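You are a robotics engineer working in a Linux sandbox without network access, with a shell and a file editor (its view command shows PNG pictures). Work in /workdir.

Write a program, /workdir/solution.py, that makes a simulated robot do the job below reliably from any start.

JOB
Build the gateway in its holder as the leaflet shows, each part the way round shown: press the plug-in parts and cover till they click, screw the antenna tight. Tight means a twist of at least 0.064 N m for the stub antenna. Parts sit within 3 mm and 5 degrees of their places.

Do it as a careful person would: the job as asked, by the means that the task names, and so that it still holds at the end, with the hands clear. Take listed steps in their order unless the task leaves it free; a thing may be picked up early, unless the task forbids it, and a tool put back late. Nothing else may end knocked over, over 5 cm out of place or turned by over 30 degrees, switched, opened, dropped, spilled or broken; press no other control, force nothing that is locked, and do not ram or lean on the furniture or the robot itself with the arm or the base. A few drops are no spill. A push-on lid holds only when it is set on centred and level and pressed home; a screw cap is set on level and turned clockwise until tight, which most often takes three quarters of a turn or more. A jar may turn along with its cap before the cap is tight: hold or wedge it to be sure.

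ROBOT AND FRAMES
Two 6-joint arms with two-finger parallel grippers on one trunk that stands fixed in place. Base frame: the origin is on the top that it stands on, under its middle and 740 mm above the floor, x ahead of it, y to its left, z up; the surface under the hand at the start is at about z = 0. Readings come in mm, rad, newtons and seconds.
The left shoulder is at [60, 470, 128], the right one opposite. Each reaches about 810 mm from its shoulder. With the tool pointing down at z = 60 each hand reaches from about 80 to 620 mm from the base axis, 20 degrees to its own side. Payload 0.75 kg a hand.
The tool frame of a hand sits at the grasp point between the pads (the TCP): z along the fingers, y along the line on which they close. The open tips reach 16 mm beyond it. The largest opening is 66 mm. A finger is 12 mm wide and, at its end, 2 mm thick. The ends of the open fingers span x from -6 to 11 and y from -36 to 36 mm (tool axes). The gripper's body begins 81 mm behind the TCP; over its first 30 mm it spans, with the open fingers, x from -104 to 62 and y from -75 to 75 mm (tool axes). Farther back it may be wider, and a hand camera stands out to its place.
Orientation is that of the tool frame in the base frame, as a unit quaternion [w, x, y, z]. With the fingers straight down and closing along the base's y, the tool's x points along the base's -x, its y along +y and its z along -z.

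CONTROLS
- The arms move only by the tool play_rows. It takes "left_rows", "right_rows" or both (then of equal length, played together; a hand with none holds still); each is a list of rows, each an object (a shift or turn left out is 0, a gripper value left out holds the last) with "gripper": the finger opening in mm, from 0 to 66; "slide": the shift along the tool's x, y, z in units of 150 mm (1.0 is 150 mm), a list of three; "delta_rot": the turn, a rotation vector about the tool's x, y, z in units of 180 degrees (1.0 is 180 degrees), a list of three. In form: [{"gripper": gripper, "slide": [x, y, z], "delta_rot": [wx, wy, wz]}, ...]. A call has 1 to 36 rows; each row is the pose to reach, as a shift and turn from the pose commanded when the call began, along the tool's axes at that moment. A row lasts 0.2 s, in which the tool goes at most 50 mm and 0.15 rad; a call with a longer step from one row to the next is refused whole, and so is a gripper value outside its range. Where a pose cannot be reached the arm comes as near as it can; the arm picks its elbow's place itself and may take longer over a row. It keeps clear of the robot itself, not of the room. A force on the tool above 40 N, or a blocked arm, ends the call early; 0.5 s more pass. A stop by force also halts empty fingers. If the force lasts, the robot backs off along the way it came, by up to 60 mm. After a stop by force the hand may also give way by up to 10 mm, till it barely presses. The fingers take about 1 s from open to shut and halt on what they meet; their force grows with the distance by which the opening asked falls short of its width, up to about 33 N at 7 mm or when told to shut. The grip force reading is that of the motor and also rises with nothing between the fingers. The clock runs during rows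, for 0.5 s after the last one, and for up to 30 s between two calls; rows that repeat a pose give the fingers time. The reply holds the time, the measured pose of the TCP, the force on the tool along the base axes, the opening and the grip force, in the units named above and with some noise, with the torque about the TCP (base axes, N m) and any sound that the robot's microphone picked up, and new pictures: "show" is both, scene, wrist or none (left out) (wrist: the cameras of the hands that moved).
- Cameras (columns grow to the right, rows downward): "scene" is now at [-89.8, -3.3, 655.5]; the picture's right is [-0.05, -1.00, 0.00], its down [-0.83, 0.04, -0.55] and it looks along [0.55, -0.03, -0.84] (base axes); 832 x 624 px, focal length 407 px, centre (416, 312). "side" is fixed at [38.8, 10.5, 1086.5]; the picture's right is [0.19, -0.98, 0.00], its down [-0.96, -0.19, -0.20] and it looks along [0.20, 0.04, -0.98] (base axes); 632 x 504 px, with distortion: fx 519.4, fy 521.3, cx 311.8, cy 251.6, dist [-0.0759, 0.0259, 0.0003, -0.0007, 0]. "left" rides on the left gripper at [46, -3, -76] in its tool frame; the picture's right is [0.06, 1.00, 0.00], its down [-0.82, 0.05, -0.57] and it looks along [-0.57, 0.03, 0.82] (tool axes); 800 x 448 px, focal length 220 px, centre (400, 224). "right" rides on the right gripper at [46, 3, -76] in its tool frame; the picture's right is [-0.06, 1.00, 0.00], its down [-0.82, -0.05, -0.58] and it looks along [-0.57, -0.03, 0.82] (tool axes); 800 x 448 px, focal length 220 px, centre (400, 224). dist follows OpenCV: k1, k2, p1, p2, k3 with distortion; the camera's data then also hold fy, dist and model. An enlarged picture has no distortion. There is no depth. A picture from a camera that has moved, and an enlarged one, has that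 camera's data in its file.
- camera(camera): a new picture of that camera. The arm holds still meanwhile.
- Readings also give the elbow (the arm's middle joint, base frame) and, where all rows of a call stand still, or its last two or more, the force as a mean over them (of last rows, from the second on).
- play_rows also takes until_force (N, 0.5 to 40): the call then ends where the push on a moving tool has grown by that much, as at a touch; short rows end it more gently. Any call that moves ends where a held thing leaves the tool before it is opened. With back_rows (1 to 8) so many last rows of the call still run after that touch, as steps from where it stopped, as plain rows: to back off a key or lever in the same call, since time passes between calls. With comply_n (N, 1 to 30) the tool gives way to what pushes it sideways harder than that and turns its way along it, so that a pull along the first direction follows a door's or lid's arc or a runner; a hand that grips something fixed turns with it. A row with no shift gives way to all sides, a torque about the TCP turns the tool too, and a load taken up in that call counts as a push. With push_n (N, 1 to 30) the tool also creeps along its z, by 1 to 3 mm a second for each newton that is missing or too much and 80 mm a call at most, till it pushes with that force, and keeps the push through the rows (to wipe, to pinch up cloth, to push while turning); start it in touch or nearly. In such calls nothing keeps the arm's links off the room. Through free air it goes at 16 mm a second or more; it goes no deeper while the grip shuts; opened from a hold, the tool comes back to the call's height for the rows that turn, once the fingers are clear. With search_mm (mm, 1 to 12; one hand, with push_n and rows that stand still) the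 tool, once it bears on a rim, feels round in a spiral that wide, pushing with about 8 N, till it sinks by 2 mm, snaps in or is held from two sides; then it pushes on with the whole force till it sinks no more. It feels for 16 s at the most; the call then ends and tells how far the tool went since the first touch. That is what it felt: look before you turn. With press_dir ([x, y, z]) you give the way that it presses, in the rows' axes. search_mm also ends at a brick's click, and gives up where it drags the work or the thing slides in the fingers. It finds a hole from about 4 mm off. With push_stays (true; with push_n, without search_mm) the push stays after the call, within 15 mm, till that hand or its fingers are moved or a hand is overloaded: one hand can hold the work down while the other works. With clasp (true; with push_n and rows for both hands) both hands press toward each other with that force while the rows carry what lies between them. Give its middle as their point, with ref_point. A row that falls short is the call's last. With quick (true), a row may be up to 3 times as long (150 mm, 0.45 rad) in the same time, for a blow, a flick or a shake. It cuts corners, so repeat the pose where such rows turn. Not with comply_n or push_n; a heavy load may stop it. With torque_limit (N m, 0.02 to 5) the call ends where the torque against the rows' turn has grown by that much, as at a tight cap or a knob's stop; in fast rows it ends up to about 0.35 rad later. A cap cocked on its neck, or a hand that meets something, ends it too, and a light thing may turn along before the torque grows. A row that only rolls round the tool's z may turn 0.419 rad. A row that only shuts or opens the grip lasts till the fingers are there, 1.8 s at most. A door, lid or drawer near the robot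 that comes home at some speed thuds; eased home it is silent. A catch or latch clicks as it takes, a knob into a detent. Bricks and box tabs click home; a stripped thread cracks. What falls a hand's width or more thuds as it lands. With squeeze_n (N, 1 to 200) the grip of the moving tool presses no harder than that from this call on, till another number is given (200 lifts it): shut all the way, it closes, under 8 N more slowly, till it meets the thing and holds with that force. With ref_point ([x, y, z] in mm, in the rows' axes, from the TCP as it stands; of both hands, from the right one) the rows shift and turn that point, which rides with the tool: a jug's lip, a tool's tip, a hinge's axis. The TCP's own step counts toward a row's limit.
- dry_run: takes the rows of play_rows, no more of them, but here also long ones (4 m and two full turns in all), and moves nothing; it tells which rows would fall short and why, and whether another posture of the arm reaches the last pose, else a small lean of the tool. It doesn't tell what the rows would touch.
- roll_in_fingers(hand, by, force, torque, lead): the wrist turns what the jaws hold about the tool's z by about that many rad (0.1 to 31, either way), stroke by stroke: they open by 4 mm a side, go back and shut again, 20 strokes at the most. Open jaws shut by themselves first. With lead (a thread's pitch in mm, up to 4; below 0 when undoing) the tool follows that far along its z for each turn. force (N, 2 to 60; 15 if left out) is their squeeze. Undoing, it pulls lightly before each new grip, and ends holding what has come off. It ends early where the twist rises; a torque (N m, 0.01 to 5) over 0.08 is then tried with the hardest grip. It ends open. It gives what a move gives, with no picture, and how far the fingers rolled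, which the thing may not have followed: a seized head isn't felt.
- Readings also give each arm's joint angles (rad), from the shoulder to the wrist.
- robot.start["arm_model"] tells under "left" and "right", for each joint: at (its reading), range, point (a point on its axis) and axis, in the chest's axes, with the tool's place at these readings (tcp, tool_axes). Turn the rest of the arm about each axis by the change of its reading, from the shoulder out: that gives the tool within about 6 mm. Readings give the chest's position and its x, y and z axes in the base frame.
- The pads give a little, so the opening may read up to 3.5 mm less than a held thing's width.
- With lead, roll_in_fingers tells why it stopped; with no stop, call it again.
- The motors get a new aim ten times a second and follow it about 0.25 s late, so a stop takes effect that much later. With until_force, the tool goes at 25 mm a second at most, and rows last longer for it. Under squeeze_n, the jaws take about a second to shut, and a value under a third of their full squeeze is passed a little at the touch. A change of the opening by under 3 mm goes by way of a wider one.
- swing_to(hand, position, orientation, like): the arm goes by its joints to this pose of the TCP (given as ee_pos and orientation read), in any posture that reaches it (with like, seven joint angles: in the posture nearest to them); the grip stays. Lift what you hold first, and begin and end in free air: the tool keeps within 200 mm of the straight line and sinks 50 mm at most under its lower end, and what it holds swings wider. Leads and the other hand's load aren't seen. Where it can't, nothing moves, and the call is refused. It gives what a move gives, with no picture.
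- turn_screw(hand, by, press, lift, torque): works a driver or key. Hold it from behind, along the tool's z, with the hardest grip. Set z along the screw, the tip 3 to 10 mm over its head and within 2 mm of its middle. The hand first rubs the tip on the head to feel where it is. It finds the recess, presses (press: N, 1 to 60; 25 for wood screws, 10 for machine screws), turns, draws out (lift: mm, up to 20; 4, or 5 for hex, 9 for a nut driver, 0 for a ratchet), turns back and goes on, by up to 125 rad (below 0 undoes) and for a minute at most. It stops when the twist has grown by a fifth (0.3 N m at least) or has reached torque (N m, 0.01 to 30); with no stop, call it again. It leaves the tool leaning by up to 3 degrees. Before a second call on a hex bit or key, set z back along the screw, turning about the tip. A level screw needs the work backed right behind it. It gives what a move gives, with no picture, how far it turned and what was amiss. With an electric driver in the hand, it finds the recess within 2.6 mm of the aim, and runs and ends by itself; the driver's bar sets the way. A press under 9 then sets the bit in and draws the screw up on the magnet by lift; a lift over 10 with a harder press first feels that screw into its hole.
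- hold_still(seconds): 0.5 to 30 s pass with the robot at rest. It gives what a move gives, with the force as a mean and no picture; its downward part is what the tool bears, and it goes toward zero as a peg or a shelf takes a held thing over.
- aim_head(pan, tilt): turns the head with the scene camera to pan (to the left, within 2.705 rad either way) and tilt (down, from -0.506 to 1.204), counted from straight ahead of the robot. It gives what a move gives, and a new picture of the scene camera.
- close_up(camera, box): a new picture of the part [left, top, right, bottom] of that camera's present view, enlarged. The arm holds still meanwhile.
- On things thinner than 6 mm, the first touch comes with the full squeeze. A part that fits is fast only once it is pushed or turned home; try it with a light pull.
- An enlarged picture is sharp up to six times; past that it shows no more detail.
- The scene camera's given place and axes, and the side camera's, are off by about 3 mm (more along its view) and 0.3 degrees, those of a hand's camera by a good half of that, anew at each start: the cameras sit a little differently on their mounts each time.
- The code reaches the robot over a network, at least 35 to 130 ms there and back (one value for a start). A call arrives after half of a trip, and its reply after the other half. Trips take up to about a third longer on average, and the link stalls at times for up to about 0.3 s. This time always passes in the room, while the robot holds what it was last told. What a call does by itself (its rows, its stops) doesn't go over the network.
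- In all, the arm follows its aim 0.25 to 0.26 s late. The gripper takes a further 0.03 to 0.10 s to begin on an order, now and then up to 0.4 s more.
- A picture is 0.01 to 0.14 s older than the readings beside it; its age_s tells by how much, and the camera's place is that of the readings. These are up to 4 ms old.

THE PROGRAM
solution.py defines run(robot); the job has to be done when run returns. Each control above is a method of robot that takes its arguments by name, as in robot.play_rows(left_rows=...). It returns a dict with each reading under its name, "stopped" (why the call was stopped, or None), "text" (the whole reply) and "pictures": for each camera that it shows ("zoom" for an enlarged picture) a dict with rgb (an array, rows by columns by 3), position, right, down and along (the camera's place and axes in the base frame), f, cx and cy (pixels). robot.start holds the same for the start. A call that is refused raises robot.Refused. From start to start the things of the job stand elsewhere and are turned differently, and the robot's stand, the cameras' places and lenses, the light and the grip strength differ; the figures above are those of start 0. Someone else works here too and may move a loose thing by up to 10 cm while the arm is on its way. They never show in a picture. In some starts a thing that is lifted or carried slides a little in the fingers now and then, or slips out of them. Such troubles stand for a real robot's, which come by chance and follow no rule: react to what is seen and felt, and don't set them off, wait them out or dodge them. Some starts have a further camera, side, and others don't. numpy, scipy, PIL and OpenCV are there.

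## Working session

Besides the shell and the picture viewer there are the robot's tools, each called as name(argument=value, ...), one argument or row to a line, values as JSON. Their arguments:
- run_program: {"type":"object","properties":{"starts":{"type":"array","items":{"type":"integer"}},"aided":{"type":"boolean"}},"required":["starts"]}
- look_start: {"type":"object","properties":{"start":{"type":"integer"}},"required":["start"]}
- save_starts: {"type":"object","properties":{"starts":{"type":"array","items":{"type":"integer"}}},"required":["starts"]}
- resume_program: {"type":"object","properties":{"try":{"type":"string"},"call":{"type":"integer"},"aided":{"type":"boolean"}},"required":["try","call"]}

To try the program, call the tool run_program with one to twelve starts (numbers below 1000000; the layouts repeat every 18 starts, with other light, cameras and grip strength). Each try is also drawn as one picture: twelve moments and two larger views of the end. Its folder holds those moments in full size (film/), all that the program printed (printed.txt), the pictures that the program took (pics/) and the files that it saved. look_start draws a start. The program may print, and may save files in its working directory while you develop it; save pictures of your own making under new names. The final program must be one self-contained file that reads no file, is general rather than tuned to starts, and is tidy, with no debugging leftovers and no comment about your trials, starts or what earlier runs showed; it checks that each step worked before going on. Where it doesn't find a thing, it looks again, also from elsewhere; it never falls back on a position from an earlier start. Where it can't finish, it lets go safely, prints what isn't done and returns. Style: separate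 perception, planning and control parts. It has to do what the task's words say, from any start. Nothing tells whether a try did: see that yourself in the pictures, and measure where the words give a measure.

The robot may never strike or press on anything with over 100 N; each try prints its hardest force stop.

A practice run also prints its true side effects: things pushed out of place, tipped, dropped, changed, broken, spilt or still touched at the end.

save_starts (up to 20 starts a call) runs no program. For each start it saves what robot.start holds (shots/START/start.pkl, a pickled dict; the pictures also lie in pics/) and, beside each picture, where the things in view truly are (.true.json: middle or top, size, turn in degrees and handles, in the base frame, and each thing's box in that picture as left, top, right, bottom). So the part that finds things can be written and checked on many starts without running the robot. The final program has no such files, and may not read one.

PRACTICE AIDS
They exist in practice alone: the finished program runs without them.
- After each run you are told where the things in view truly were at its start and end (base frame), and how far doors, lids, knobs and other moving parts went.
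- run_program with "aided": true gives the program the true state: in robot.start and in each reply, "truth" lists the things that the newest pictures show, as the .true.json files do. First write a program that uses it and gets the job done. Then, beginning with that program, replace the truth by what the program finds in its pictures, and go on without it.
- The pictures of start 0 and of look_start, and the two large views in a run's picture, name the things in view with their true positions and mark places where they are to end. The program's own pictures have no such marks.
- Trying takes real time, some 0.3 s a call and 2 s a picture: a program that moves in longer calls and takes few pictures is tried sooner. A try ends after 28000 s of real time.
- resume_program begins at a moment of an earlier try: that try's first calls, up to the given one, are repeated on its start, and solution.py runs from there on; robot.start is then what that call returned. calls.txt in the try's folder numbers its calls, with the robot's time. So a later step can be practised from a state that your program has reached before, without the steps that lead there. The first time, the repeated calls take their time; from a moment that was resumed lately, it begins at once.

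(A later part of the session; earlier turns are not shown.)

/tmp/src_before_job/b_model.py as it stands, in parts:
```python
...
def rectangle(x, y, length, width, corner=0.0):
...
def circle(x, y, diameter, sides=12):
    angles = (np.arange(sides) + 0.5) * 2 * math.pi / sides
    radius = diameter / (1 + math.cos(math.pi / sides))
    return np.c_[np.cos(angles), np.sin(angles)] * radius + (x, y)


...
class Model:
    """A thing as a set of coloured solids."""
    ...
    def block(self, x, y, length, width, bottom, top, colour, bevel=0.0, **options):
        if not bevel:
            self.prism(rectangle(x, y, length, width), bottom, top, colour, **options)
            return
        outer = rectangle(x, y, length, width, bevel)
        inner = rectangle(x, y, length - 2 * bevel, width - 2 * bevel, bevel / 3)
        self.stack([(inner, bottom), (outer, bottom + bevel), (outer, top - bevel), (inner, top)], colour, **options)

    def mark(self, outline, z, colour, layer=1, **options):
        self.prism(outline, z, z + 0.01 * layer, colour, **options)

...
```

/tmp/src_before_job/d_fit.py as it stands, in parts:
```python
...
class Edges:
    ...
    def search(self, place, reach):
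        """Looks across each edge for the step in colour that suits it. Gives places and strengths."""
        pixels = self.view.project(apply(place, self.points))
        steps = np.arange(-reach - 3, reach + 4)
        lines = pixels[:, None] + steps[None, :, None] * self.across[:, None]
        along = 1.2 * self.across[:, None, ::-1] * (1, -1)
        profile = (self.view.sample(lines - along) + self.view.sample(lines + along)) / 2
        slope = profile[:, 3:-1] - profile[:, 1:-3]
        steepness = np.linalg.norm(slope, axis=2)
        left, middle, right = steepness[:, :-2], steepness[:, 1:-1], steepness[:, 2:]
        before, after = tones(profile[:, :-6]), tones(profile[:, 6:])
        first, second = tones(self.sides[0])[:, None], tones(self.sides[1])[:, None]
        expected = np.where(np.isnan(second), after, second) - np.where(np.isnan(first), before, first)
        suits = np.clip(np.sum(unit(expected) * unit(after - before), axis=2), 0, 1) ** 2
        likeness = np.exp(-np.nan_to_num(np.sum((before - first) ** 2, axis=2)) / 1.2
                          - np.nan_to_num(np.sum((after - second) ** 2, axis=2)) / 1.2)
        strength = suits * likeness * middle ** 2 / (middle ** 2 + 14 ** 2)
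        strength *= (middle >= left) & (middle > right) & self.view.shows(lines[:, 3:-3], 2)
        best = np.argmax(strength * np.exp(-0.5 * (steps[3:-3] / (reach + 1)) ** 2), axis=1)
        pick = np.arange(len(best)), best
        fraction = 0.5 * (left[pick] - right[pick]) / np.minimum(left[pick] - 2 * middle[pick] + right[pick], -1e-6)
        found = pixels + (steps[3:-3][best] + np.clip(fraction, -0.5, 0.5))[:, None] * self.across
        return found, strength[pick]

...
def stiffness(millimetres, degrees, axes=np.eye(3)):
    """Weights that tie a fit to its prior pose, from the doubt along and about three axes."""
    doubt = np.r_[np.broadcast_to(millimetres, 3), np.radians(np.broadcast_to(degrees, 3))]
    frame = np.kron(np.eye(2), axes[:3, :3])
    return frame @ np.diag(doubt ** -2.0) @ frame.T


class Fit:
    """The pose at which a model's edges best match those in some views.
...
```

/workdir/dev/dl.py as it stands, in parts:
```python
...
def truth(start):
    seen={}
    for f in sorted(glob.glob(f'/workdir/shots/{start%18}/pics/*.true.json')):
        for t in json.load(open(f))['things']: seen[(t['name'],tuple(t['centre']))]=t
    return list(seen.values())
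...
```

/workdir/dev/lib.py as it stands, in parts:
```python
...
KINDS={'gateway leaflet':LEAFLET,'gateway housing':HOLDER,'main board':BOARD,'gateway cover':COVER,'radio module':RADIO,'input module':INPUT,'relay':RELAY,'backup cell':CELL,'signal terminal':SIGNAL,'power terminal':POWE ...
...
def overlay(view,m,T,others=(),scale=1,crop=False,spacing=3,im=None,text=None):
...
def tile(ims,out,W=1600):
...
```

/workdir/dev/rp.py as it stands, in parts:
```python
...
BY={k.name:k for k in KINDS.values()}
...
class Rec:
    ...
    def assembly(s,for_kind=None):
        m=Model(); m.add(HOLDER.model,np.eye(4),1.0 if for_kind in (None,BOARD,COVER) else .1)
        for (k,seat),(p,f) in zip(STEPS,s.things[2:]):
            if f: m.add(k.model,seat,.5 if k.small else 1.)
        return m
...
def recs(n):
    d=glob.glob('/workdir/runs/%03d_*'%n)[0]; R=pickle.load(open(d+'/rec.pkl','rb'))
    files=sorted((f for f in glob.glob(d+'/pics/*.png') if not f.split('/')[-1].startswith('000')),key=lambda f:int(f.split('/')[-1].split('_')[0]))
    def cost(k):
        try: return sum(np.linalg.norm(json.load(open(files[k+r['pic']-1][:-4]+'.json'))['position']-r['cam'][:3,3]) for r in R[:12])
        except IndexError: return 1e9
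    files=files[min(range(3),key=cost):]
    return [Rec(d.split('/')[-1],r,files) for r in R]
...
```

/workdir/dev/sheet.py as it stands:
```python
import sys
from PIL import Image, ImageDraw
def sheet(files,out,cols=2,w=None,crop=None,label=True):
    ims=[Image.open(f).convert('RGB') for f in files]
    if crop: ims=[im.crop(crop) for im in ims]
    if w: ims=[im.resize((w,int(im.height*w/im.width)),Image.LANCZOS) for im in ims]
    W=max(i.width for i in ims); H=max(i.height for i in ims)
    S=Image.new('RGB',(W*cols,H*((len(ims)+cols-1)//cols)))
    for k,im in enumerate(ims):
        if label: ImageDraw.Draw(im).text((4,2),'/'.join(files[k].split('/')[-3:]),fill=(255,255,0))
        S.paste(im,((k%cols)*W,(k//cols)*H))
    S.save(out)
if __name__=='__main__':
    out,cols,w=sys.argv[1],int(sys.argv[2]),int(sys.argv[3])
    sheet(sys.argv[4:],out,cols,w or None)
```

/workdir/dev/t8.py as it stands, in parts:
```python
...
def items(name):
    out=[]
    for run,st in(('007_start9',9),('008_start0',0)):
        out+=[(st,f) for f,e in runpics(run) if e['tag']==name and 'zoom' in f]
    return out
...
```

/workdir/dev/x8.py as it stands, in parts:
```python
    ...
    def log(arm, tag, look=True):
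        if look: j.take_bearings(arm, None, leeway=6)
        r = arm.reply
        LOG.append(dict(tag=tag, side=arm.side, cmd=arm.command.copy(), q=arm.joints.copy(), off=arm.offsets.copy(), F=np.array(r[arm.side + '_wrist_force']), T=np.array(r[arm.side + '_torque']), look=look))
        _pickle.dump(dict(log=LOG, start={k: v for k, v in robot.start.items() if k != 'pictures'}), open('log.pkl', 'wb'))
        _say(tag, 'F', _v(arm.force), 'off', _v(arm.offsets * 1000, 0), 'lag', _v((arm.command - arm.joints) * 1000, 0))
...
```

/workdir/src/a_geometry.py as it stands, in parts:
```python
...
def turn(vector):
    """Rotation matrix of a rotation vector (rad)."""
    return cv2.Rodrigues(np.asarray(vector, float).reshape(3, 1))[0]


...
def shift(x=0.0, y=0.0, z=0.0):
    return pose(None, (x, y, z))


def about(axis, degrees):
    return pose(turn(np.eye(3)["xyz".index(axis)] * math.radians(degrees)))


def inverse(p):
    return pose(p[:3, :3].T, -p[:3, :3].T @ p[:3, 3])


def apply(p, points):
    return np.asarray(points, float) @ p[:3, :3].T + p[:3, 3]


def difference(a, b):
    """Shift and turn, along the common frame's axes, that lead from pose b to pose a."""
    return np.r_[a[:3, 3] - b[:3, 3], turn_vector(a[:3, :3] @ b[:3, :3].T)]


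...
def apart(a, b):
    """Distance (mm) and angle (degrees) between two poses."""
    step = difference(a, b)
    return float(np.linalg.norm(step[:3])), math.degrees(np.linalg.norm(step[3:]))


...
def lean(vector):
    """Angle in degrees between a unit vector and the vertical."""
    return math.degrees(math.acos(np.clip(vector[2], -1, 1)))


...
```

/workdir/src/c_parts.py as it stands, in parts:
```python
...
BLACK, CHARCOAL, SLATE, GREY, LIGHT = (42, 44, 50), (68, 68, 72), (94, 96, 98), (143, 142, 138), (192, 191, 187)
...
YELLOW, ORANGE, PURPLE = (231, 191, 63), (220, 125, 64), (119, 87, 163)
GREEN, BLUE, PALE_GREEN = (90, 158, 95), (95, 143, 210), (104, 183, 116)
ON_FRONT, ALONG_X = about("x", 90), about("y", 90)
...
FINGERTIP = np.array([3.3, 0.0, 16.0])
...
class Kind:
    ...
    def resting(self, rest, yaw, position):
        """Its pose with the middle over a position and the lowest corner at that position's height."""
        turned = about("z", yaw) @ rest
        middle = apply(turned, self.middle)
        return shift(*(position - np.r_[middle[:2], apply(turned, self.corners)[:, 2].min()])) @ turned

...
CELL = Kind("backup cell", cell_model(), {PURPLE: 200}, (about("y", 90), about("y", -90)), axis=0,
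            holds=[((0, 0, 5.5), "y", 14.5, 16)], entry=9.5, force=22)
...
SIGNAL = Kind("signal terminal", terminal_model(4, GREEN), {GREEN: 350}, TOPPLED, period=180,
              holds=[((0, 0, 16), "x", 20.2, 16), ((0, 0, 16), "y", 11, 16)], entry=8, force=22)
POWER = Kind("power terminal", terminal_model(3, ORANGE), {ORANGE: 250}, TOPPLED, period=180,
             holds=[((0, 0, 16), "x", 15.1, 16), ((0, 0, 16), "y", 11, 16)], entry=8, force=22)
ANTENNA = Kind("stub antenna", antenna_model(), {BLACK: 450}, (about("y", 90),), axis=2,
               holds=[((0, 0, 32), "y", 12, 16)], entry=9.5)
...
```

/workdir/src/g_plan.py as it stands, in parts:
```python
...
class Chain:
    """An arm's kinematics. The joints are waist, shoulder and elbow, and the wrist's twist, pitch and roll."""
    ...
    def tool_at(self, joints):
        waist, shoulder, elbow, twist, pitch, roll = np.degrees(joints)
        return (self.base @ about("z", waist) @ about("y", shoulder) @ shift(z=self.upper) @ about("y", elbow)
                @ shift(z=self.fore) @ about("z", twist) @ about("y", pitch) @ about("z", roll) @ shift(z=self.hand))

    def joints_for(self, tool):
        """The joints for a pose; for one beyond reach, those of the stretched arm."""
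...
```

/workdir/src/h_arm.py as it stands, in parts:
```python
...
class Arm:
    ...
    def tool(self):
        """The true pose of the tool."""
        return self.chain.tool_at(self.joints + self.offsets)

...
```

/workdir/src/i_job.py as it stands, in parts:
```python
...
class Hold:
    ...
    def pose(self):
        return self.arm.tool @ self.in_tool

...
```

```bash
cd /workdir; cat > dev/k1.py <<'E'
from lib import *
np.set_printoptions(precision=1,suppress=True,linewidth=220)
D=pickle.load(open('/workdir/runs/032_start0/log.pkl','rb')); st=D['start']
chest=pose(np.array(st["chest axes"],float).T,st["chest position"])
CH={s:Chain(st['arm_model'][s],chest) for s in ('left','right')}
def jac(c,q):
    T=c.tool_at(q); return np.array([difference(c.tool_at(q+e*1e-5),T)/1e-5 for e in np.eye(6)]).T
for e in D['log']:
    c=CH[e['side']]; J=jac(c,e['q']); e['tau']=J[:3].T@e['F']/1000+J[3:].T@e['T']; e['lag']=(e['cmd']-e['q'])*1000
    tip=apply(c.tool_at(e['q']+e['off']),FINGERTIP); rt=apply(c.tool_at(e['q']),FINGERTIP)
    if __name__=='__main__': print('%-5s %-11s'%(e['side'],e['tag']),'F',e['F'],'tau',np.round(e['tau'],2),'lag',e['lag'].round(),'off',(e['off']*1000).round(),'tip',tip,'read',rt)
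E
cd dev; python3 k1.py | tr -s ' '
```

```text
right first F [-4.2 -9.8 -2.6] tau [-0.1 1.5 3.3 -0.1 2.2 -0.1] lag [ 4. -11. -13. -1. -4. 2.] off [ 4. -41. 73. 13. -68. 2.] tip [267.1 -16.8 106.7] read [272.7 -16.3 108.1]
right hover F [ -4.7 -12.2 -1.5] tau [-0.5 1.5 3.4 -0.1 2.5 0.1] lag [ 9. -11. -15. -5. 1. -3.] off [ -6. -36. 68. 34. -55. -9.] tip [279.1 19.3 49.1] read [283.8 20.2 49.5]
right near F [1.1 0.8 2.5] tau [-0.3 -1.4 -0.9 -0.2 -0.1 -0.1] lag [ 3. -8. -3. 3. 1. 3.] off [ -7. -31. 61. 38. -51. -9.] tip [276.4 23.6 15.8] read [281.7 24.5 16.8]
right down4 F [1.9 6.3 2.1] tau [ 0.4 -1.7 -2.2 0.1 -1.2 0. ] lag [ -2. -20. 1. -3. -7. -1.] off [ -7. -32. 63. 37. -53. -9.] tip [276.7 24.6 11.6] read [281.7 25.3 12.5]
right down9 F [0.3 2.5 6.7] tau [ 0.4 -3.7 -2.4 0.1 -0.2 0. ] lag [ -1. -13. 6. -4. -16. -0.] off [ -3. -38. 73. 29. -62. -3.] tip [276.6 24.6 11.4] read [281.9 25.8 12.3]
right down14 F [-0.9 1.2 12.3] tau [ 0.7 -6.5 -3.4 0.2 0.2 0. ] lag [ -2. -6. 10. -3. -25. -1.] off [ -2. -38. 74. 27. -63. -2.] tip [276.6 24.6 11.3] read [282. 25.8 12.2]
right down19 F [-0.5 0.5 15.3] tau [ 0.3 -7.9 -4. 0.2 0.4 -0. ] lag [ -2. 7. 3. -3. -24. -1.] off [ -1. -38. 74. 24. -64. 0.] tip [276.5 24.7 11.2] read [282.1 25.8 12.2]
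right down24 F [-2.9 -7.2 19.5] tau [-0.2 -9.4 -3.1 -0. 2.1 0. ] lag [ -1. 15. 4. -3. -31. -1.] off [ -1. -36. 70. 23. -60. 0.] tip [276.5 24.8 11.2] read [282.1 25.9 12.2]
right down29 F [-3.7 -7. 25.8] tau [ 0.2 -12.6 -4.7 0.1 2.3 0. ] lag [ -1. 22. 10. -3. -42. -1.] off [ -1. -38. 74. 23. -64. 0.] tip [276.6 24.8 11.2] read [282.1 26. 12.2]
right side -10 0 F [ 2.6 6.2 15.8] tau [ 0.1 -9.1 -6.3 0. -1.2 -0.1] lag [-2. 9. 22. -2. -8. -1.] off [ -1. -31. 61. 26. -54. -1.] tip [276.6 25.1 11.3] read [282.1 25.9 12.2]
right side 0 0 F [ -9.4 -17.6 19.5] tau [ 0.8 -8.6 -0.3 0.3 4. -0. ] lag [ -1. 24. -8. -5. -19. -0.] off [ -0. -37. 72. 23. -63. 1.] tip [276.6 24.8 11.2] read [282.1 26. 12.3]
right side 0 12 F [ -4.7 -16.8 18.7] tau [-1.2 -8.4 -0.7 -0.4 3.5 -0.2] lag [ 19. 22. -5. 3. -23. 7.] off [ -1. -34. 67. 24. -58. 1.] tip [276.6 25. 11.2] read [282.2 25.9 12.3]
right side 0 -12 F [-7.6 -9. 20.5] tau [ 1.6 -9.7 -2.6 0.6 2.6 0.1] lag [-23. 19. -0. -7. -25. -10.] off [ -1. -39. 76. 23. -64. -1.] tip [276.6 25. 11.3] read [282.1 26.5 12.1]
right side 0 0 F [-3.5 -9.3 20.5] tau [-0.2 -9.8 -2.9 -0.1 2.4 -0.1] lag [ -1. 18. 2. -6. -28. 5.] off [ -1. -39. 76. 23. -65. 0.] tip [276.7 25.1 11.2] read [282.2 26.4 12.1]
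right up12 F [-5. -9.8 5.6] tau [ 0.3 -2. 1.3 0.2 2.1 -0. ] lag [-1. -1. -7. -5. -2. 4.] off [ -1. -39. 76. 25. -65. 0.] tip [276.7 25. 11.3] read [282.2 26.5 12.2]
right up4 F [-4.9 -8.3 -0.1] tau [ 0.7 0.9 2.5 0.2 1.8 -0.1] lag [ -1. -15. -9. -3. -2. 4.] off [ -4. -34. 65. 30. -56. -4.] tip [276.4 23.5 11.6] read [281.5 24.2 12.4]
right up-6 F [-2.1 -3.7 -1.8] tau [ 0.3 1.3 1.5 0.1 0.7 -0.1] lag [ -0. -26. -10. -4. -1. 3.] off [ -3. -32. 62. 29. -53. -5.] tip [275.8 21.9 15. ] read [281.1 22.6 16. ]
right up-25 F [ 1.5 1.3 -3.9] tau [-0.5 1.9 0.6 -0.2 -0.5 0. ] lag [ -1. -42. -14. -2. 0. 1.] off [ -4. -32. 61. 31. -52. -7.] tip [275. 19.9 24.6] read [280.2 20.3 25.5]
right hover F [ 4.6 10.3 -0.9] tau [ 0.5 -0.1 -3. 0.1 -2.1 -0.1] lag [ -2. -32. -5. -0. 3. 1.] off [ -2. -28. 49. 26. -48. -3.] tip [278.9 -56. 51.7] read [284.4 -55.6 52.4]
right near F [0.5 1.1 2.8] tau [ 0.2 -1.4 -1.1 -0.1 -0.1 -0.1] lag [ 5. -5. -4. 3. -2. 2.] off [ -5. -24. 45. 33. -45. -7.] tip [277.2 -58.3 16. ] read [282.6 -57.6 17.2]
right down4 F [0.8 2.5 2.2] tau [ 0.3 -1.2 -1.3 -0. -0.4 -0.1] lag [ 5. -10. -3. -2. -2. 4.] off [ -5. -23. 42. 34. -41. -10.] tip [280. -55.9 13.4] read [285.2 -55.3 14. ]
right down9 F [ 0.1 -0.9 7.4] tau [-0.2 -3.3 -1.6 -0.1 0.3 -0. ] lag [ 3. -4. 2. 1. -9. -2.] off [ -4. -27. 50. 30. -50. -10.] tip [279.9 -55.3 12.3] read [285.2 -54.3 13.1]
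right down14 F [-1.8 -4. 13.7] tau [-0.1 -5.9 -2. -0. 1.1 -0.1] lag [ 3. 3. 7. -1. -21. -1.] off [ -3. -29. 53. 27. -54. -8.] tip [280. -54.9 12. ] read [285.2 -53.8 12.9]
right down19 F [-3.3 -7.9 19.4] tau [-0.3 -8.2 -2.3 -0.1 1.9 -0.1] lag [ 3. 12. 10. 0. -31. -2.] off [ -3. -29. 52. 29. -53. -10.] tip [280. -54.9 11.9] read [285.2 -53.8 12.7]
right down24 F [-3.1 -7.3 25.6] tau [ -0.3 -11.1 -4. -0.1 1.9 -0.1] lag [ 4. 24. 7. -1. -34. 0.] off [ -1. -27. 50. 26. -51. -5.] tip [280. -54.8 11.7] read [285.5 -54. 12.5]
right side -10 0 F [ 3.9 5.8 14.5] tau [-0.3 -7.5 -6.2 -0.2 -1.4 -0. ] lag [ 4. 8. 20. 1. -2. -2.] off [ -2. -30. 55. 29. -58. -8.] tip [280. -55.1 11.3] read [285.5 -54.2 12.1]
right side 0 0 F [ -5.9 -13.4 18.6] tau [-0.5 -7.6 -0.5 -0.1 2.7 -0.1] lag [ 4. 20. -2. -1. -17. -0.] off [ -1. -27. 51. 26. -52. -3.] tip [280. -55. 11.3] read [285.5 -54.2 12.2]
right side 0 12 F [ -2.8 -13.6 21.1] tau [-1.8 -8.8 -1.4 -0.7 2.6 -0.1] lag [ 26. 21. -4. 7. -16. 9.] off [ -1. -28. 53. 26. -54. -4.] tip [279.8 -55. 11.3] read [285.4 -54.2 12.2]
right side 0 -12 F [-8.1 -6.9 19.4] tau [ 1.7 -8. -1.8 0.7 2.1 0.1] lag [-20. 20. -3. -6. -15. -3.] off [ -1. -27. 51. 26. -51. -5.] tip [280. -55. 11.2] read [285.5 -54.1 12.1]
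right side 0 0 F [-2.1 -7.2 18.9] tau [-0.5 -8.1 -2.6 -0.3 1.6 -0.2] lag [ 4. 20. -3. -1. -16. 12.] off [ -1. -27. 50. 26. -51. -4.] tip [280. -55. 11.3] read [285.6 -54.2 12.1]
right up12 F [-1.9 -6.7 8.5] tau [-0.7 -3.5 -0.2 -0.2 1.3 0. ] lag [ 4. 6. -7. -0. 0. 9.] off [ -2. -27. 49. 27. -50. -4.] tip [280.2 -55.2 11.4] read [285.8 -54.4 12.2]
right up4 F [-1.9 -5.2 0.3] tau [-0.3 0.3 1.6 -0.1 1. -0.1] lag [ 4. -7. -15. 0. 6. 7.] off [-11. -21. 38. 47. -35. -24.] tip [279.5 -58.1 11.7] read [284.5 -57.1 12.2]
right up-6 F [-1.5 -3.3 -2.4] tau [-0.1 1.4 1.7 -0.1 0.6 -0.1] lag [ 4. -23. -19. -1. 6. 8.] off [-11. -22. 40. 45. -39. -22.] tip [277.9 -60.9 13.1] read [282.7 -60.1 13.7]
right up-25 F [-0.4 -0.1 -5.1] tau [ 0.2 2.4 1.4 -0. -0.1 -0.1] lag [ 4. -33. -19. -0. 5. 8.] off [-11. -23. 40. 44. -39. -19.] tip [277.7 -61.6 27.8] read [282.2 -60.9 28.5]
right free F [ -5.4 -13.8 -4.2] tau [-0.4 1. 3.2 -0.1 2.8 -0.1] lag [ 2. -2. -34. -1. 14. -2.] off [ 6. -39. 71. 15. -57. 5.] tip [272.1 -8.3 180.3] read [278. -9.8 181.4]
right free F [-0.3 0.8 2.3] tau [ 0.2 -1.2 -0.7 0. -0. 0. ] lag [ 0. -15. 8. 2. -2. -7.] off [ 3. -31. 63. 25. -54. 3.] tip [154.3 -10.6 92.6] read [160.7 -10.6 96.4]
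right free F [4.4 6.2 0.9] tau [-0.1 -0.2 -2.4 -0.1 -1.4 -0. ] lag [ -1. -24. -2. -0. -4. 4.] off [ -1. -26. 30. 20. -26. 3.] tip [ 284.3 -132.6 123.4] read [ 289. -131.4 121.7]
left first F [-3. 5.1 -0.6] tau [-0.3 0.4 1.5 -0.1 1.2 0. ] lag [ -3. -11. -10. 0. -6. -4.] off [ 9. 23. -38. 6. 53. 39.] tip [276.9 11. 108.7] read [272.5 5.8 108.9]
left hover F [ 4.4 -9.8 -1.2] tau [-0.3 -0.1 -2.9 -0. -2.1 0.1] lag [ 6. -31. -6. -2. 0. -2.] off [ 22. 29. -49. -21. 71. 62.] tip [276.3 49.3 50.8] read [271.7 44.5 50.7]
left near F [-0.2 0.3 2.7] tau [ 0.1 -1.2 -0.6 -0.1 0.1 -0.1] lag [ 6. -5. -1. 0. -5. 1.] off [ 19. 25. -44. -19. 66. 61.] tip [275.8 47.4 18.5] read [271.7 43. 18.6]
left down4 F [ 1.1 -1.8 9. ] tau [ 0. -4.2 -2.9 0. -0.2 0.1] lag [ 3. -4. -4. -0. -8. -4.] off [ 18. 25. -45. -18. 69. 61.] tip [276.3 45.3 16.1] read [272.4 40.8 16.1]
left down9 F [-1.9 2. 15.7] tau [-0.5 -6.9 -3.1 -0.2 0.8 0.1] lag [ 3. 5. -2. 0. -16. -5.] off [ 16. 23. -40. -12. 63. 57.] tip [276.2 45.4 15.9] read [272.5 40.9 16. ]
left down14 F [-3. 7. 19.2] tau [ 0.1 -8. -2.4 0.1 1.8 0.1] lag [ 3. 13. 2. -1. -26. -4.] off [ 14. 22. -38. -10. 61. 54.] tip [276.2 45.3 15.8] read [272.7 40.9 15.9]
left down19 F [-4.3 8.9 25.2] tau [ -0.1 -10.5 -3.2 0. 2.3 0.1] lag [ 3. 22. 5. -2. -36. -1.] off [ 11. 19. -34. -4. 55. 50.] tip [276.1 45.3 15.6] read [272.9 40.8 15.8]
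left side -10 0 F [ 2.7 -5.5 15. ] tau [-0.1 -7.7 -6.2 0. -1.4 0.1] lag [ 4. 12. 9. -4. 10. 2.] off [ 13. 19. -32. -8. 53. 56.] tip [276.3 45.4 15.5] read [272.8 40.8 16.2]
left side 0 0 F [-5.8 13.3 18.7] tau [ 0.2 -7.5 -0.5 0.1 2.7 0.1] lag [ 3. 23. -11. -3. -9. 0.] off [ 10. 19. -32. -1. 54. 48.] tip [276.2 45.3 15.5] read [273. 40.8 15.9]
left side 0 12 F [-9.1 10.8 18.5] tau [-1.6 -7.5 -0.6 -0.6 2.5 -0. ] lag [ 23. 22. -11. 7. -10. 5.] off [ 9. 20. -36. -1. 57. 48.] tip [276.4 45.3 15.5] read [273.4 41.2 15.7]
left side 0 -12 F [-4. 14.9 19.6] tau [ 1.3 -7.9 -0.5 0.6 2.8 0.1] lag [-20. 19. -6. -7. -15. -8.] off [ 12. 19. -34. -6. 57. 51.] tip [276.1 45.1 15.6] read [272.8 40.2 15.8]
left side 0 0 F [-5.4 11.1 18.5] tau [ 0.1 -7.6 -1.1 -0. 2.3 -0.1] lag [ 1. 19. -5. 2. -16. 0.] off [ 10. 19. -33. -0. 56. 46.] tip [276.2 45.1 15.5] read [273. 40.4 15.8]
left up12 F [-5.1 9.7 14.8] tau [-0.1 -6. -0.5 -0.1 2. -0. ] lag [ 1. 13. -5. 2. -12. 0.] off [ 10. 17. -30. -2. 52. 48.] tip [276.2 45.1 15.6] read [273.1 40.4 15.8]
left up4 F [-4.2 6. 5.6] tau [-0.5 -2. 0.8 -0.2 1.4 -0.1] lag [ 1. -2. -8. 3. 1. -0.] off [ 9. 19. -33. 0. 55. 46.] tip [276.2 45.1 15.6] read [273.1 40.5 16. ]
left up-6 F [-2.7 3.7 -1. ] tau [-0.3 0.8 1.7 -0.1 0.8 -0. ] lag [ 1. -16. -18. 4. 2. -2.] off [ 17. 26. -46. -14. 69. 57.] tip [274.8 49.1 16.6] read [271. 44.8 16.3]
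left up-25 F [-0.3 -0.4 -4.7] tau [-0.2 2.1 1.2 -0.1 -0.1 -0.1] lag [ 1. -35. -13. 1. -1. 1.] off [ 17. 25. -44. -16. 66. 58.] tip [275. 49.8 27.8] read [271.2 45.6 27.3]
left free F [-5.3 12.8 -5.6] tau [ 0.2 1.9 3.5 0.1 2.8 -0. ] lag [ -4. -5. -20. -0. -1. 2.] off [ 1. 65. -117. 15. 101. 31.] tip [276. -6.6 184.4] read [273.3 -9.4 184.4]
left free F [ 0.6 -0.6 2.6] tau [ 0.3 -1.4 -0.9 0.1 -0.1 -0.1] lag [ -5. -6. -10. 2. 9. 2.] off [ 11. 31. -57. 10. 73. 40.] tip [158.2 9.9 94.4] read [151.6 5. 91. ]
left free F [ 5.6 -8.1 -0.1] tau [ 0.2 0.1 -2.5 0.1 -1.9 -0. ] lag [ 6. -30. 2. -1. -4. -1.] off [-10. 27. -60. 24. 93. 7.] tip [268.3 130.6 119.1] read [269. 126.9 110.4]
```

```bash
cd /workdir/dev; cat > k2.py <<'E'
from k1 import *
L=[e for e in D['log'] if e['tag'][:2] in ('do','si','up')]
grp=np.cumsum([e['tag']=='down4' for e in L])-1
for i in range(6):
    A=np.c_[[e['lag'][i]/1000 for e in L],np.eye(3)[grp]]; b=np.array([e['tau'][i] for e in L]); x=np.linalg.lstsq(A,b,rcond=None)[0]
    print(i,np.round(x,2),'rms %.2f'%np.std(A@x-b), 'zero lag',np.round(-x[1:]/x[0]*1000,1))
for g in range(3):
    e=[e for e,k in zip(L,grp) if k==g][0]; c=CH[e['side']]; print(jac(c,e['q'])[2], np.linalg.norm((c.tool_at(e['q'])[:3,3]-c.shoulder)[:2]))
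E
python3 k2.py
cat > k3.py <<'E'
from rp import *
import sys
np.set_printoptions(precision=1,suppress=True,linewidth=220)
def recs2(d):
    R=pickle.load(open(d+'/rec.pkl','rb')); return [Rec(d.split('/')[-1],r,[None]*10000) for r in R]
def jac(c,q):
    T=c.tool_at(q); return np.array([difference(c.tool_at(q+e*1e-5),T)/1e-5 for e in np.eye(6)]).T
def data(d):
    n=int(d.split('start')[1]); st=pickle.load(open(f'/workdir/shots/{n%18}/start.pkl','rb'))
    chest=pose(np.array(st["chest axes"],float).T,st["chest position"]); CH={s:Chain(st['arm_model'][s],chest) for s in ('left','right')}
    H=[t for t in truth(n) if t['name']=='gateway housing'][0]; H=shift(H['centre'][0]+1,H['centre'][1],0)@about('z',H['yaw']); out=[]
    for r in recs2(d):
        if r.name=='fixed': true=H@inverse(r.pose)@r.tool; kind='fixed'
        elif r.name.startswith('again') and r.kind not in (CELL,ANTENNA) and lean(r.pose[:3,2])<12:
            T=[t for t in r.truth or [] if KINDS.get(t['name']) is r.kind and t['foot_top_z'][0]<8 and t['tilt']==0]
            if not T: continue
            t=min(T,key=lambda t:np.linalg.norm(t['centre']-r.pose[:3,3]))
            if np.linalg.norm((t['centre']-r.pose[:3,3])[:2])>35: continue
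            P=min((r.kind.resting(np.eye(4),t['yaw']+y,np.r_[t['centre'][:2],t['foot_top_z'][0]]) for y in (0,180)),key=lambda p:apart(p,r.pose)[1])
            true=P@inverse(r.pose)@r.tool; kind=r.kind.name
        else: continue
        out.append(dict(side=r.side,kind=kind,q=r.joints,true=true,read=CH[r.side].tool_at(r.joints),chain=CH[r.side],hold=r.hold and r.hold[0],holder=r.holder,H=H))
    return out
if __name__=='__main__':
  for d in sys.argv[1:]:
    X=data(d); print(d,'holder est-true',difference(X[0]['holder'],X[0]['H'])*(1,1,1,57,57,57))
    for side in ('left','right'):
        for x in X:
            if x['side']==side and not x['hold']:
                e=difference(x['true'],x['read']); print(side,'%-16s'%x['kind'],x['read'][:3,3].round(),'q',np.round(x['q'],1),'err',e[:3],np.degrees(e[3:]),'tool',np.degrees(x['read'][:3,:3].T@e[3:]),'dq',((x['chain'].joints_for(x['true'])-x['q'])*1000).round())
E
python3 k3.py /workdir/runs/031_start3 | tr -s ' '
```

```text
0 [-70.9   0.2   0.1   0. ] rms 0.29 zero lag [2.3 0.8 0.4]
1 [-214.8   -5.5   -4.1   -4.1] rms 1.50 zero lag [-25.6 -19.1 -19. ]
2 [-220.    -1.7   -1.9   -2.5] rms 0.93 zero lag [ -7.7  -8.5 -11.2]
3 [-76.4  -0.2  -0.1  -0. ] rms 0.13 zero lag [-2.1 -1.5 -0.5]
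4 [-58.9   0.3   0.5   0.7] rms 1.14 zero lag [ 4.9  8.2 12.5]
5 [-11.1  -0.   -0.    0. ] rms 0.06 zero lag [-0.9 -2.   2.5]
[   0.  -546.3 -289.6   -6.5    3.     0. ] 546.3471153588398
[   0.  -475.5 -270.5   -5.2    2.1    0. ] 475.52520424428013
[   0.  -481.2 -282.8    3.   -12.2    0. ] 481.19796166618727
/workdir/runs/031_start3 holder est-true [ 5.7 -1.6 0. 0. 0. -0. ]
left fixed [328. 56. 124.] q [-1. 0.7 1. -0. 1.4 -0. ] err [-1.1 -3.2 -1.3] [ 0.5 -1.7 -5. ] tool [-1.7 -0.5 5. ] dq [-17. 2. 2. 29. -13. 66.]
left main board [173. 167. 50.] q [-1.2 0.3 1.9 -0. 1. -0.3] err [-0.6 -4.2 -0.4] [ 0.1 -1.1 -5.6] tool [-1. -0.5 5.6] dq [-18. 9. -10. 23. -3. 67.]
left fixed [329. 57. 105.] q [-1. 0.7 1.1 -0. 1.4 -2.6] err [-0.9 -1.6 -1.5] [-0.2 -1.8 -4.9] tool [1.7 0.2 4.9] dq [-13. -10. 21. 25. -30. 68.]
left input module [189. -41. 32.] q [-1.3 0.9 1. -0. 1.3 1.7] err [-1.8 -3.6 0.3] [-0.1 -1.5 -5.3] tool [-0.2 1.5 5.3] dq [-14. 6. -12. 26. -1. 71.]
left fixed [327. 8. 85.] q [-1. 0.9 0.8 -0. 1.4 0.5] err [-0. -4.2 -0.7] [ 0.6 -1. -5. ] tool [-1. 0.6 5. ] dq [-12. 17. -29. 21. 13. 72.]
left relay [219. 50. 37.] q [-1.2 0.6 1.4 -0. 1.1 -1.7] err [-1.9 -4.5 -0.5] [-0.2 -1.5 -5.8] tool [ 0.7 -1.4 5.8] dq [-18. 5. -6. 28. -10. 71.]
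left fixed [364. 26. 83.] q [-1. 0.9 0.8 -0. 1.5 -1.1] err [-0.8 -3.1 -0.5] [ 0.1 -1.7 -4.9] tool [-0.1 -1.7 4.9] dq [-14. -3. 8. 26. -19. 68.]
left fixed [361. 94. 88.] q [-0.9 0.8 0.9 0.1 1.6 -2.6] err [-2. -3.4 0.1] [ 0.9 -1.5 -4.7] tool [ 2.5 -0.8 4.3] dq [-24. -3. 8. 40. -13. 51.]
left fixed [357. 91. 82.] q [-0.9 0.8 1. 0.1 1.5 -2.6] err [-0.6 -2.9 -0.4] [ 0.9 -1.1 -4.9] tool [ 1.9 -0.8 4.7] dq [-18. 3. -2. 34. -5. 61.]
left cover [322. 321. 60.] q [-0.5 0.2 2. -0. 1. -0.6] err [ 1.4 -0.5 0.2] [ 0.7 -1. -5.7] tool [-0.8 -1. 5.7] dq [-12. -1. 0. 24. -7. 75.]
left fixed [330. 51. 119.] q [-1. 0.7 1. -0. 1.4 0.5] err [ 0.4 -2.2 0.2] [ 0.7 -1. -4.8] tool [-1.1 0.7 4.8] dq [-11. 9. -16. 22. 8. 71.]
left fixed [355. 40. 141.] q [-0.9 0.7 0.9 -0.1 1.4 0.5] err [-1.6 -2.5 0.2] [ 0.7 -2.3 -4.8] tool [-1.6 0.6 5.1] dq [-18. -1. -1. 32. -6. 65.]
left fixed [384. 70. 91.] q [-0.6 0.8 1.2 -0.9 1.4 -2. ] err [-5.8 -1.9 -5.7] [-1. -3.8 -3.6] tool [ 0.6 -1.5 5.1] dq [-16. -4. 13. 22. -17. 81.]
left fixed [387. 69. 91.] q [-0.6 0.8 1.1 -0.9 1.4 -2. ] err [-5.7 -2.2 -5.5] [-0.9 -3.7 -3.7] tool [ 0.5 -1.6 5. ] dq [-17. -2. 9. 24. -14. 78.]
right fixed [302. -10. 123.] q [ 1.1 0.8 0.8 -0. 1.5 0. ] err [ 4.9 -7.9 -2.5] [-2.1 1.7 -1.9] tool [-0.5 2.7 1.9] dq [-19. 22. -30. 9. 55. 13.]
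right fixed [324. 89. 89.] q [1.1 1. 0.7 0.2 1.1 2.6] err [ 4.9 -8. -4.2] [-2.1 2.5 -1.1] tool [ 2. -2.1 2. ] dq [-20. 23. -38. 17. 67. 11.]
right relay [ 193. -340. 35.] q [ 0.8 0.1 2.2 -0. 1.1 -0.1] err [ 1.6 -6.1 2. ] [-0.8 0.2 -2.1] tool [-0.2 0.7 2.1] dq [-25. -6. 1. -5. 17. 16.]
right fixed [357. 44. 89.] q [1. 0.9 0.9 0.2 1.1 2.5] err [ 4.1 -7.6 -4.6] [-1.5 2.7 -1.2] tool [ 2.1 -1.5 2. ] dq [-20. 20. -26. 20. 54. 8.]
right signal terminal [520. -63. 52.] q [ 0.8 0.9 1.1 -0.2 0.7 0.4] err [ 4.8 -6.8 -6.2] [-0.8 2.1 -2.8] tool [1.2 2.2 2.5] dq [-12. 25. -38. 7. 54. 26.]
right fixed [243. 101. 78.] q [ 1.5 1.1 0.7 -0.9 1.3 -1.5] err [10.2 -9.9 -0.2] [-0.2 -0.1 -3.4] tool [-2.7 0.1 2. ] dq [-17. 1. -0. 3. 34. 24.]
right power terminal [301. -99. 51.] q [ 1. 0.7 1.3 0.1 1.2 -0.2] err [ 3.2 -6.8 -1.5] [-2.5 1.9 -1.8] tool [-0.8 2.9 2. ] dq [-17. 25. -31. 3. 61. 17.]
right fixed [279. 28. 95.] q [ 1.2 0.8 0.9 -0.2 1.3 -1.9] err [ 5.6 -9.5 -2.1] [-1.6 1.3 -2.3] tool [-2. -1.2 2. ] dq [-19. 5. -6. 10. 37. 14.]
right fixed [361. 0. 141.] q [ 1. 0.9 0.5 -0. 1.6 2. ] err [ 3.5 -9.4 -0.7] [-1.3 1.9 -1.9] tool [ 2.3 -0.3 1.9] dq [-20. 9. -16. 15. 44. 15.]
```

```bash
cd /workdir; a=runs/031_start1; b=runs/031_start3; python3 dev/sheet.py view/a.png 3 600 $a/o180* $a/o181* $a/o182* $b/o098* $b/o099* $b/o102* $b/o087* $b/o088* $b/o111*
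```

```text
(no output)
```

View /workdir/view/a.png

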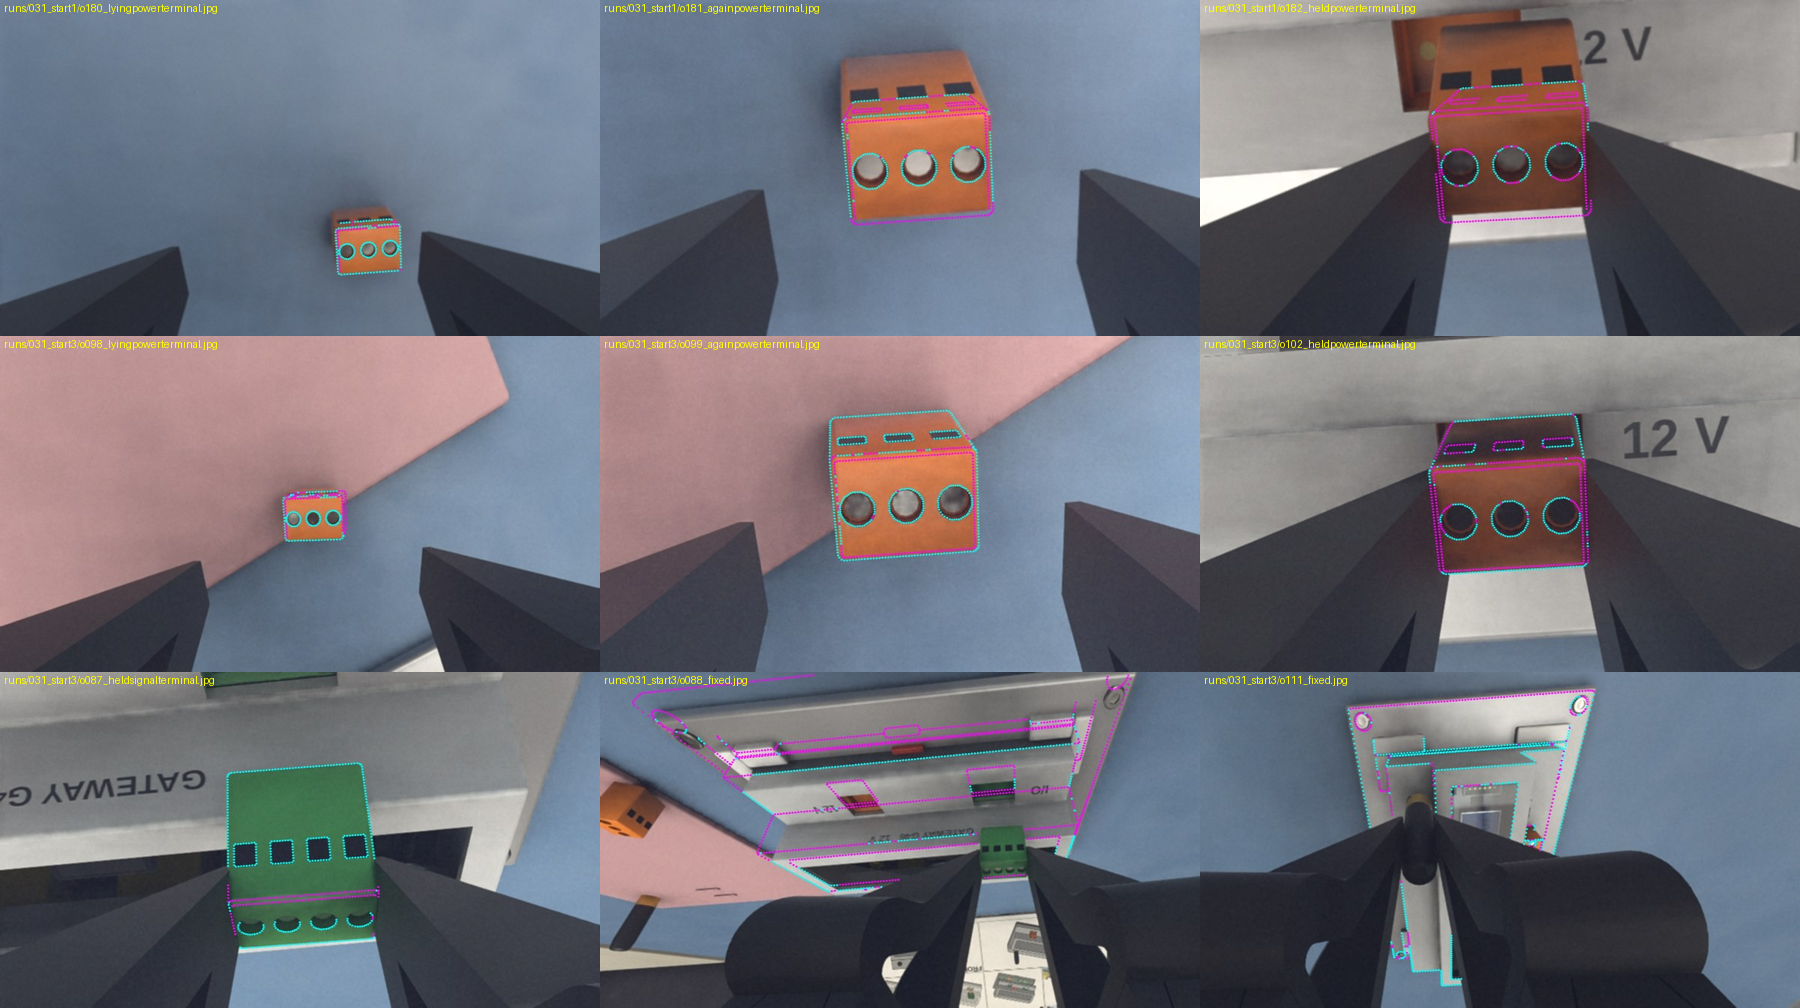

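```bash
cd /workdir/dev; cat > b1.py <<'E'
from rp import *
import sys
def strength_variant(mode):
    src=open('/workdir/src/d_fit.py').read()
    if mode=='sqrt': src=src.replace("slope = profile[:, 3:-1] - profile[:, 1:-3]","level = 23 * np.sqrt(profile + 4)\n        slope = level[:, 3:-1] - level[:, 1:-3]")
    if mode=='sqrt10': src=src.replace("slope = profile[:, 3:-1] - profile[:, 1:-3]","level = 23 * np.sqrt(profile + 4)\n        slope = level[:, 3:-1] - level[:, 1:-3]").replace('14 ** 2','10 ** 2')
    if mode=='t9': src=src.replace('14 ** 2','9 ** 2')
    exec(src,globals())
def recs3(d):
    R=pickle.load(open(d+'/rec.pkl','rb'))
    files=sorted((f for f in glob.glob(d+'/pics/*.png') if not f.split('/')[-1].startswith('000')),key=lambda f:int(f.split('/')[-1].split('_')[0]))
    def cost(k):
        try: return sum(np.linalg.norm(json.load(open(files[k+r['pic']-1][:-4]+'.json'))['position']-r['cam'][:3,3]) for r in R[:12])
        except IndexError: return 1e9
    files=files[min(range(3),key=cost):]
    return [Rec(d.split('/')[-1],r,files) for r in R if r['pic']<=len(files)]
if __name__=='__main__':
  R=[r for r in recs3('/workdir/runs/031_start1') if r.n>=106]+[r for r in recs3('/workdir/runs/031_start3') if 10<=r.n<=111]
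  print(len(R), max(np.linalg.norm(json.load(open(r.file[:-4]+'.json'))['position']-r.cam[:3,3]) for r in R))
  for mode in ('now','sqrt','sqrt10','t9'):
    strength_variant(mode); S={}
    for r in R:
        v=r.view
        if r.name=='fixed':
            load=[(BY[r.hold[0]].screen,r.tool@r.hold[1])] if r.hold else []
            f=Fit(r.assembly(BY[r.hold[0]] if r.hold else None),[(v,r.fingers+load)],r.pose,stiffness(2,.7),(7,4,3)); key='fixed'
            g=Fit(r.assembly(BY[r.hold[0]] if r.hold else None),[(v,r.fingers+load)],shift(20,17,0)@r.pose@about('z',8),stiffness(2,.7),(7,4,3))
        elif r.name[:4] in('held','agai'):
            f=Fit(r.kind.model,[(v,r.fingers)],r.pose,stiffness(3,4),(7,4,3),spacing=4.); key=r.kind.name
            g=Fit(r.kind.model,[(v,r.fingers)],shift(9,7,0)@r.pose@about('z',35),stiffness(3,4),(14,8,5,3),spacing=4.)
        else: continue
        S.setdefault(key,[]).append((f.score,g.score))
    print(mode,' | '.join('%s %.2f/%.2f (%.2f/%.2f)'%(k[:6],np.mean(np.array(v)[:,0]),np.min(np.array(v)[:,0]),np.mean(np.array(v)[:,1]),np.max(np.array(v)[:,1])) for k,v in S.items()))
E
python3 b1.py
```

```text
186 30.481440675598048
now main b 0.77/0.70 (0.07/0.09) | fixed 0.66/0.22 (0.08/0.15) | input  0.80/0.74 (0.08/0.10) | radio  0.75/0.67 (0.08/0.10) | relay 0.72/0.63 (0.03/0.06) | backup 0.83/0.74 (0.05/0.11) | cover 0.89/0.81 (0.09/0.11) | signal 0.76/0.18 (0.06/0.13) | power  0.49/0.26 (0.06/0.15) | stub a 0.89/0.86 (0.05/0.09)
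sqrt main b 0.76/0.69 (0.07/0.10) | fixed 0.67/0.22 (0.09/0.15) | input  0.80/0.75 (0.09/0.12) | radio  0.76/0.69 (0.09/0.10) | relay 0.71/0.60 (0.03/0.06) | backup 0.84/0.77 (0.07/0.13) | cover 0.88/0.81 (0.09/0.11) | signal 0.77/0.19 (0.07/0.13) | power  0.51/0.28 (0.06/0.16) | stub a 0.89/0.86 (0.06/0.10)
sqrt10 main b 0.76/0.69 (0.08/0.11) | fixed 0.68/0.23 (0.10/0.17) | input  0.80/0.75 (0.10/0.13) | radio  0.77/0.69 (0.10/0.12) | relay 0.71/0.60 (0.04/0.07) | backup 0.85/0.78 (0.09/0.18) | cover 0.88/0.81 (0.10/0.12) | signal 0.78/0.20 (0.08/0.15) | power  0.52/0.29 (0.07/0.14) | stub a 0.90/0.86 (0.07/0.11)
t9 main b 0.78/0.71 (0.08/0.10) | fixed 0.67/0.25 (0.10/0.18) | input  0.81/0.75 (0.10/0.12) | radio  0.76/0.68 (0.10/0.11) | relay 0.72/0.64 (0.04/0.08) | backup 0.84/0.77 (0.08/0.13) | cover 0.89/0.81 (0.10/0.12) | signal 0.77/0.19 (0.08/0.14) | power  0.51/0.28 (0.07/0.16) | stub a 0.89/0.86 (0.07/0.10)
```

```bash
cd /workdir/dev; cat > b2.py <<'E'
from b1 import *
strength_variant('sqrt10')
R=[r for r in recs3('/workdir/runs/031_start1')+recs3('/workdir/runs/031_start3') if r.kind in (POWER,SIGNAL) and r.name[:4] in('held','agai')]
def tm(ways,colour,L=.2,W=10.9,H=24.9,b=.45):
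    m = Model()
    m.block(0, 0, 5.08 * ways - L, W, 0, H, colour, bevel=b, creases=False)
    for i in range(ways):
        x = (i - (ways - 1) / 2) * 5.08
        m.mark(circle(x, 0, 3.6), H, None)
        for face in (ON_FRONT, about("z", 180) @ ON_FRONT):
            m.mark(rectangle(x, 16.6, 3.05, 4.05), W/2, BLACK, place=face)
    return m
M={POWER:tm(3,ORANGE),SIGNAL:tm(4,GREEN)}
def multi(v,kind,m,place,others):
    pts=apply(place,kind.corners); d=np.linalg.norm(pts-v.pose[:3,3],axis=1); pivot=pts[d<d.min()+.25*kind.span].mean(0)
    starts=[place]+[shift(*pivot)@pose(turn(v.pose[:3,a]*s))@shift(*-pivot)@place for a in (0,1) for s in (-.17,.17)]
    F=[Fit(m,[(v,others)],s,stiffness(3,5),(14,8,5,3),spacing=4.) for s in starts]
    return F
ims=[]
for r in R:
    v=r.view; F=multi(v,r.kind,M[r.kind],r.pose,r.fingers); f=max(F,key=lambda f:f.support*f.score)
    print(r.run,r.n,r.name,' '.join('%.2f/%.0f'%(g.score,g.support) for g in F),'moved',np.round(apart(f.pose,r.pose),1),'err',r.err(f.pose))
    if r.kind is POWER: ims.append(overlay(v,M[r.kind],f.pose,r.fingers,scale=1.5,crop=True,spacing=5,text='%d'%r.n))
tile(ims,'/workdir/view/a.png')
E
python3 b2.py
```

```text
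031_start1 173 againsignal terminal 0.83/288 0.84/323 0.84/323 0.83/286 0.83/289 moved [1.3 3. ] err [-10.4  -7.8  -0.6]
031_start1 174 heldsignal terminal 0.82/258 0.61/244 0.76/290 0.82/258 0.82/259 moved [2.  4.2] err [ 1.7 -1.2  1.4]
031_start1 176 heldsignal terminal 0.81/256 0.80/303 0.80/304 0.82/256 0.81/256 moved [2. 4.] err [-0.7 -1.1 -2.2]
031_start1 179 againsignal terminal 0.87/285 0.87/286 0.87/285 0.87/286 0.87/285 moved [0.2 0.6] err [ 0.  -0.3 -0.8]
031_start1 181 againpower terminal 0.55/176 0.92/335 0.92/335 0.57/175 0.57/173 moved [ 5.6 12.6] err [ -1.8 -21.8 -13.3]
031_start1 182 heldpower terminal 0.39/118 0.72/250 0.72/250 0.38/113 0.41/105 moved [ 7.9 17.9] err [-4.5 -6.9 -3.5]
031_start1 183 heldpower terminal 0.39/118 0.87/283 0.87/283 0.39/103 0.38/100 moved [ 7.2 16.9] err [ -0.4 -21.3 -14. ]
031_start1 185 againpower terminal 0.50/163 0.91/336 0.91/336 0.53/171 0.53/173 moved [ 6.2 14.3] err [ -2.1 -21.9 -13. ]
031_start1 186 heldpower terminal 0.67/229 0.69/240 0.69/239 0.45/140 0.68/239 moved [0.1 0.2] err [-4.8 -7.  -2.8]
031_start1 188 heldpower terminal 0.30/89 0.19/53 0.18/51 0.22/74 0.29/86 moved [1.8 2.3] err [5.2 3.3 4.5]
031_start1 189 heldpower terminal 0.38/142 0.38/143 0.79/289 0.37/140 0.37/141 moved [ 6.2 33.9] err [ 2.4 -4.3 -6.8]
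031_start3 84 againsignal terminal 0.93/335 0.93/335 0.93/335 0.93/335 0.93/335 moved [0.  0.1] err [-1.2  3.3  2.1]
031_start3 85 heldsignal terminal 0.90/285 0.90/285 0.90/285 0.90/285 0.90/285 moved [0. 0.] err [2.2 0.6 3.9]
031_start3 87 heldsignal terminal 0.90/294 0.90/294 0.90/294 0.90/294 0.90/294 moved [0. 0.] err [ 0.6 -0.6 -1.8]
031_start3 89 heldsignal terminal 0.19/67 0.18/58 0.19/69 0.19/62 0.19/64 moved [5.2 5.3] err [6.7 9.4 1.9]
031_start3 91 againsignal terminal 0.83/335 0.83/335 0.83/335 0.83/335 0.83/335 moved [0. 0.] err [ 2.1  6.4 -3.3]
031_start3 92 heldsignal terminal 0.76/263 0.76/263 0.76/263 0.76/263 0.76/263 moved [0. 0.] err [1.9 0.7 0. ]
031_start3 94 heldsignal terminal 0.90/312 0.90/312 0.90/313 0.90/312 0.90/313 moved [0. 0.] err [ 1.1 -0.1 -1.4]
031_start3 97 againsignal terminal 0.77/274 0.77/275 0.58/204 0.77/275 0.77/275 moved [0.1 0.1] err [ 1.1  0.7 -0.6]
031_start3 99 againpower terminal 0.90/306 0.61/188 0.90/306 0.90/306 0.90/307 moved [0. 0.] err [ 2.7  3.3 -0.7]
031_start3 100 heldpower terminal 0.64/233 0.53/144 0.47/160 0.64/233 0.64/233 moved [0. 0.] err [-0.2  1.8 -1.7]
031_start3 102 heldpower terminal 0.60/216 0.63/143 0.60/215 0.60/216 0.60/214 moved [0.1 0.1] err [-0.2  0.5 -0.5]
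031_start3 105 againpower terminal 0.80/219 0.61/156 0.80/219 0.80/219 0.82/187 moved [0.7 1.6] err [-0.5  0.4 -1.2]
```

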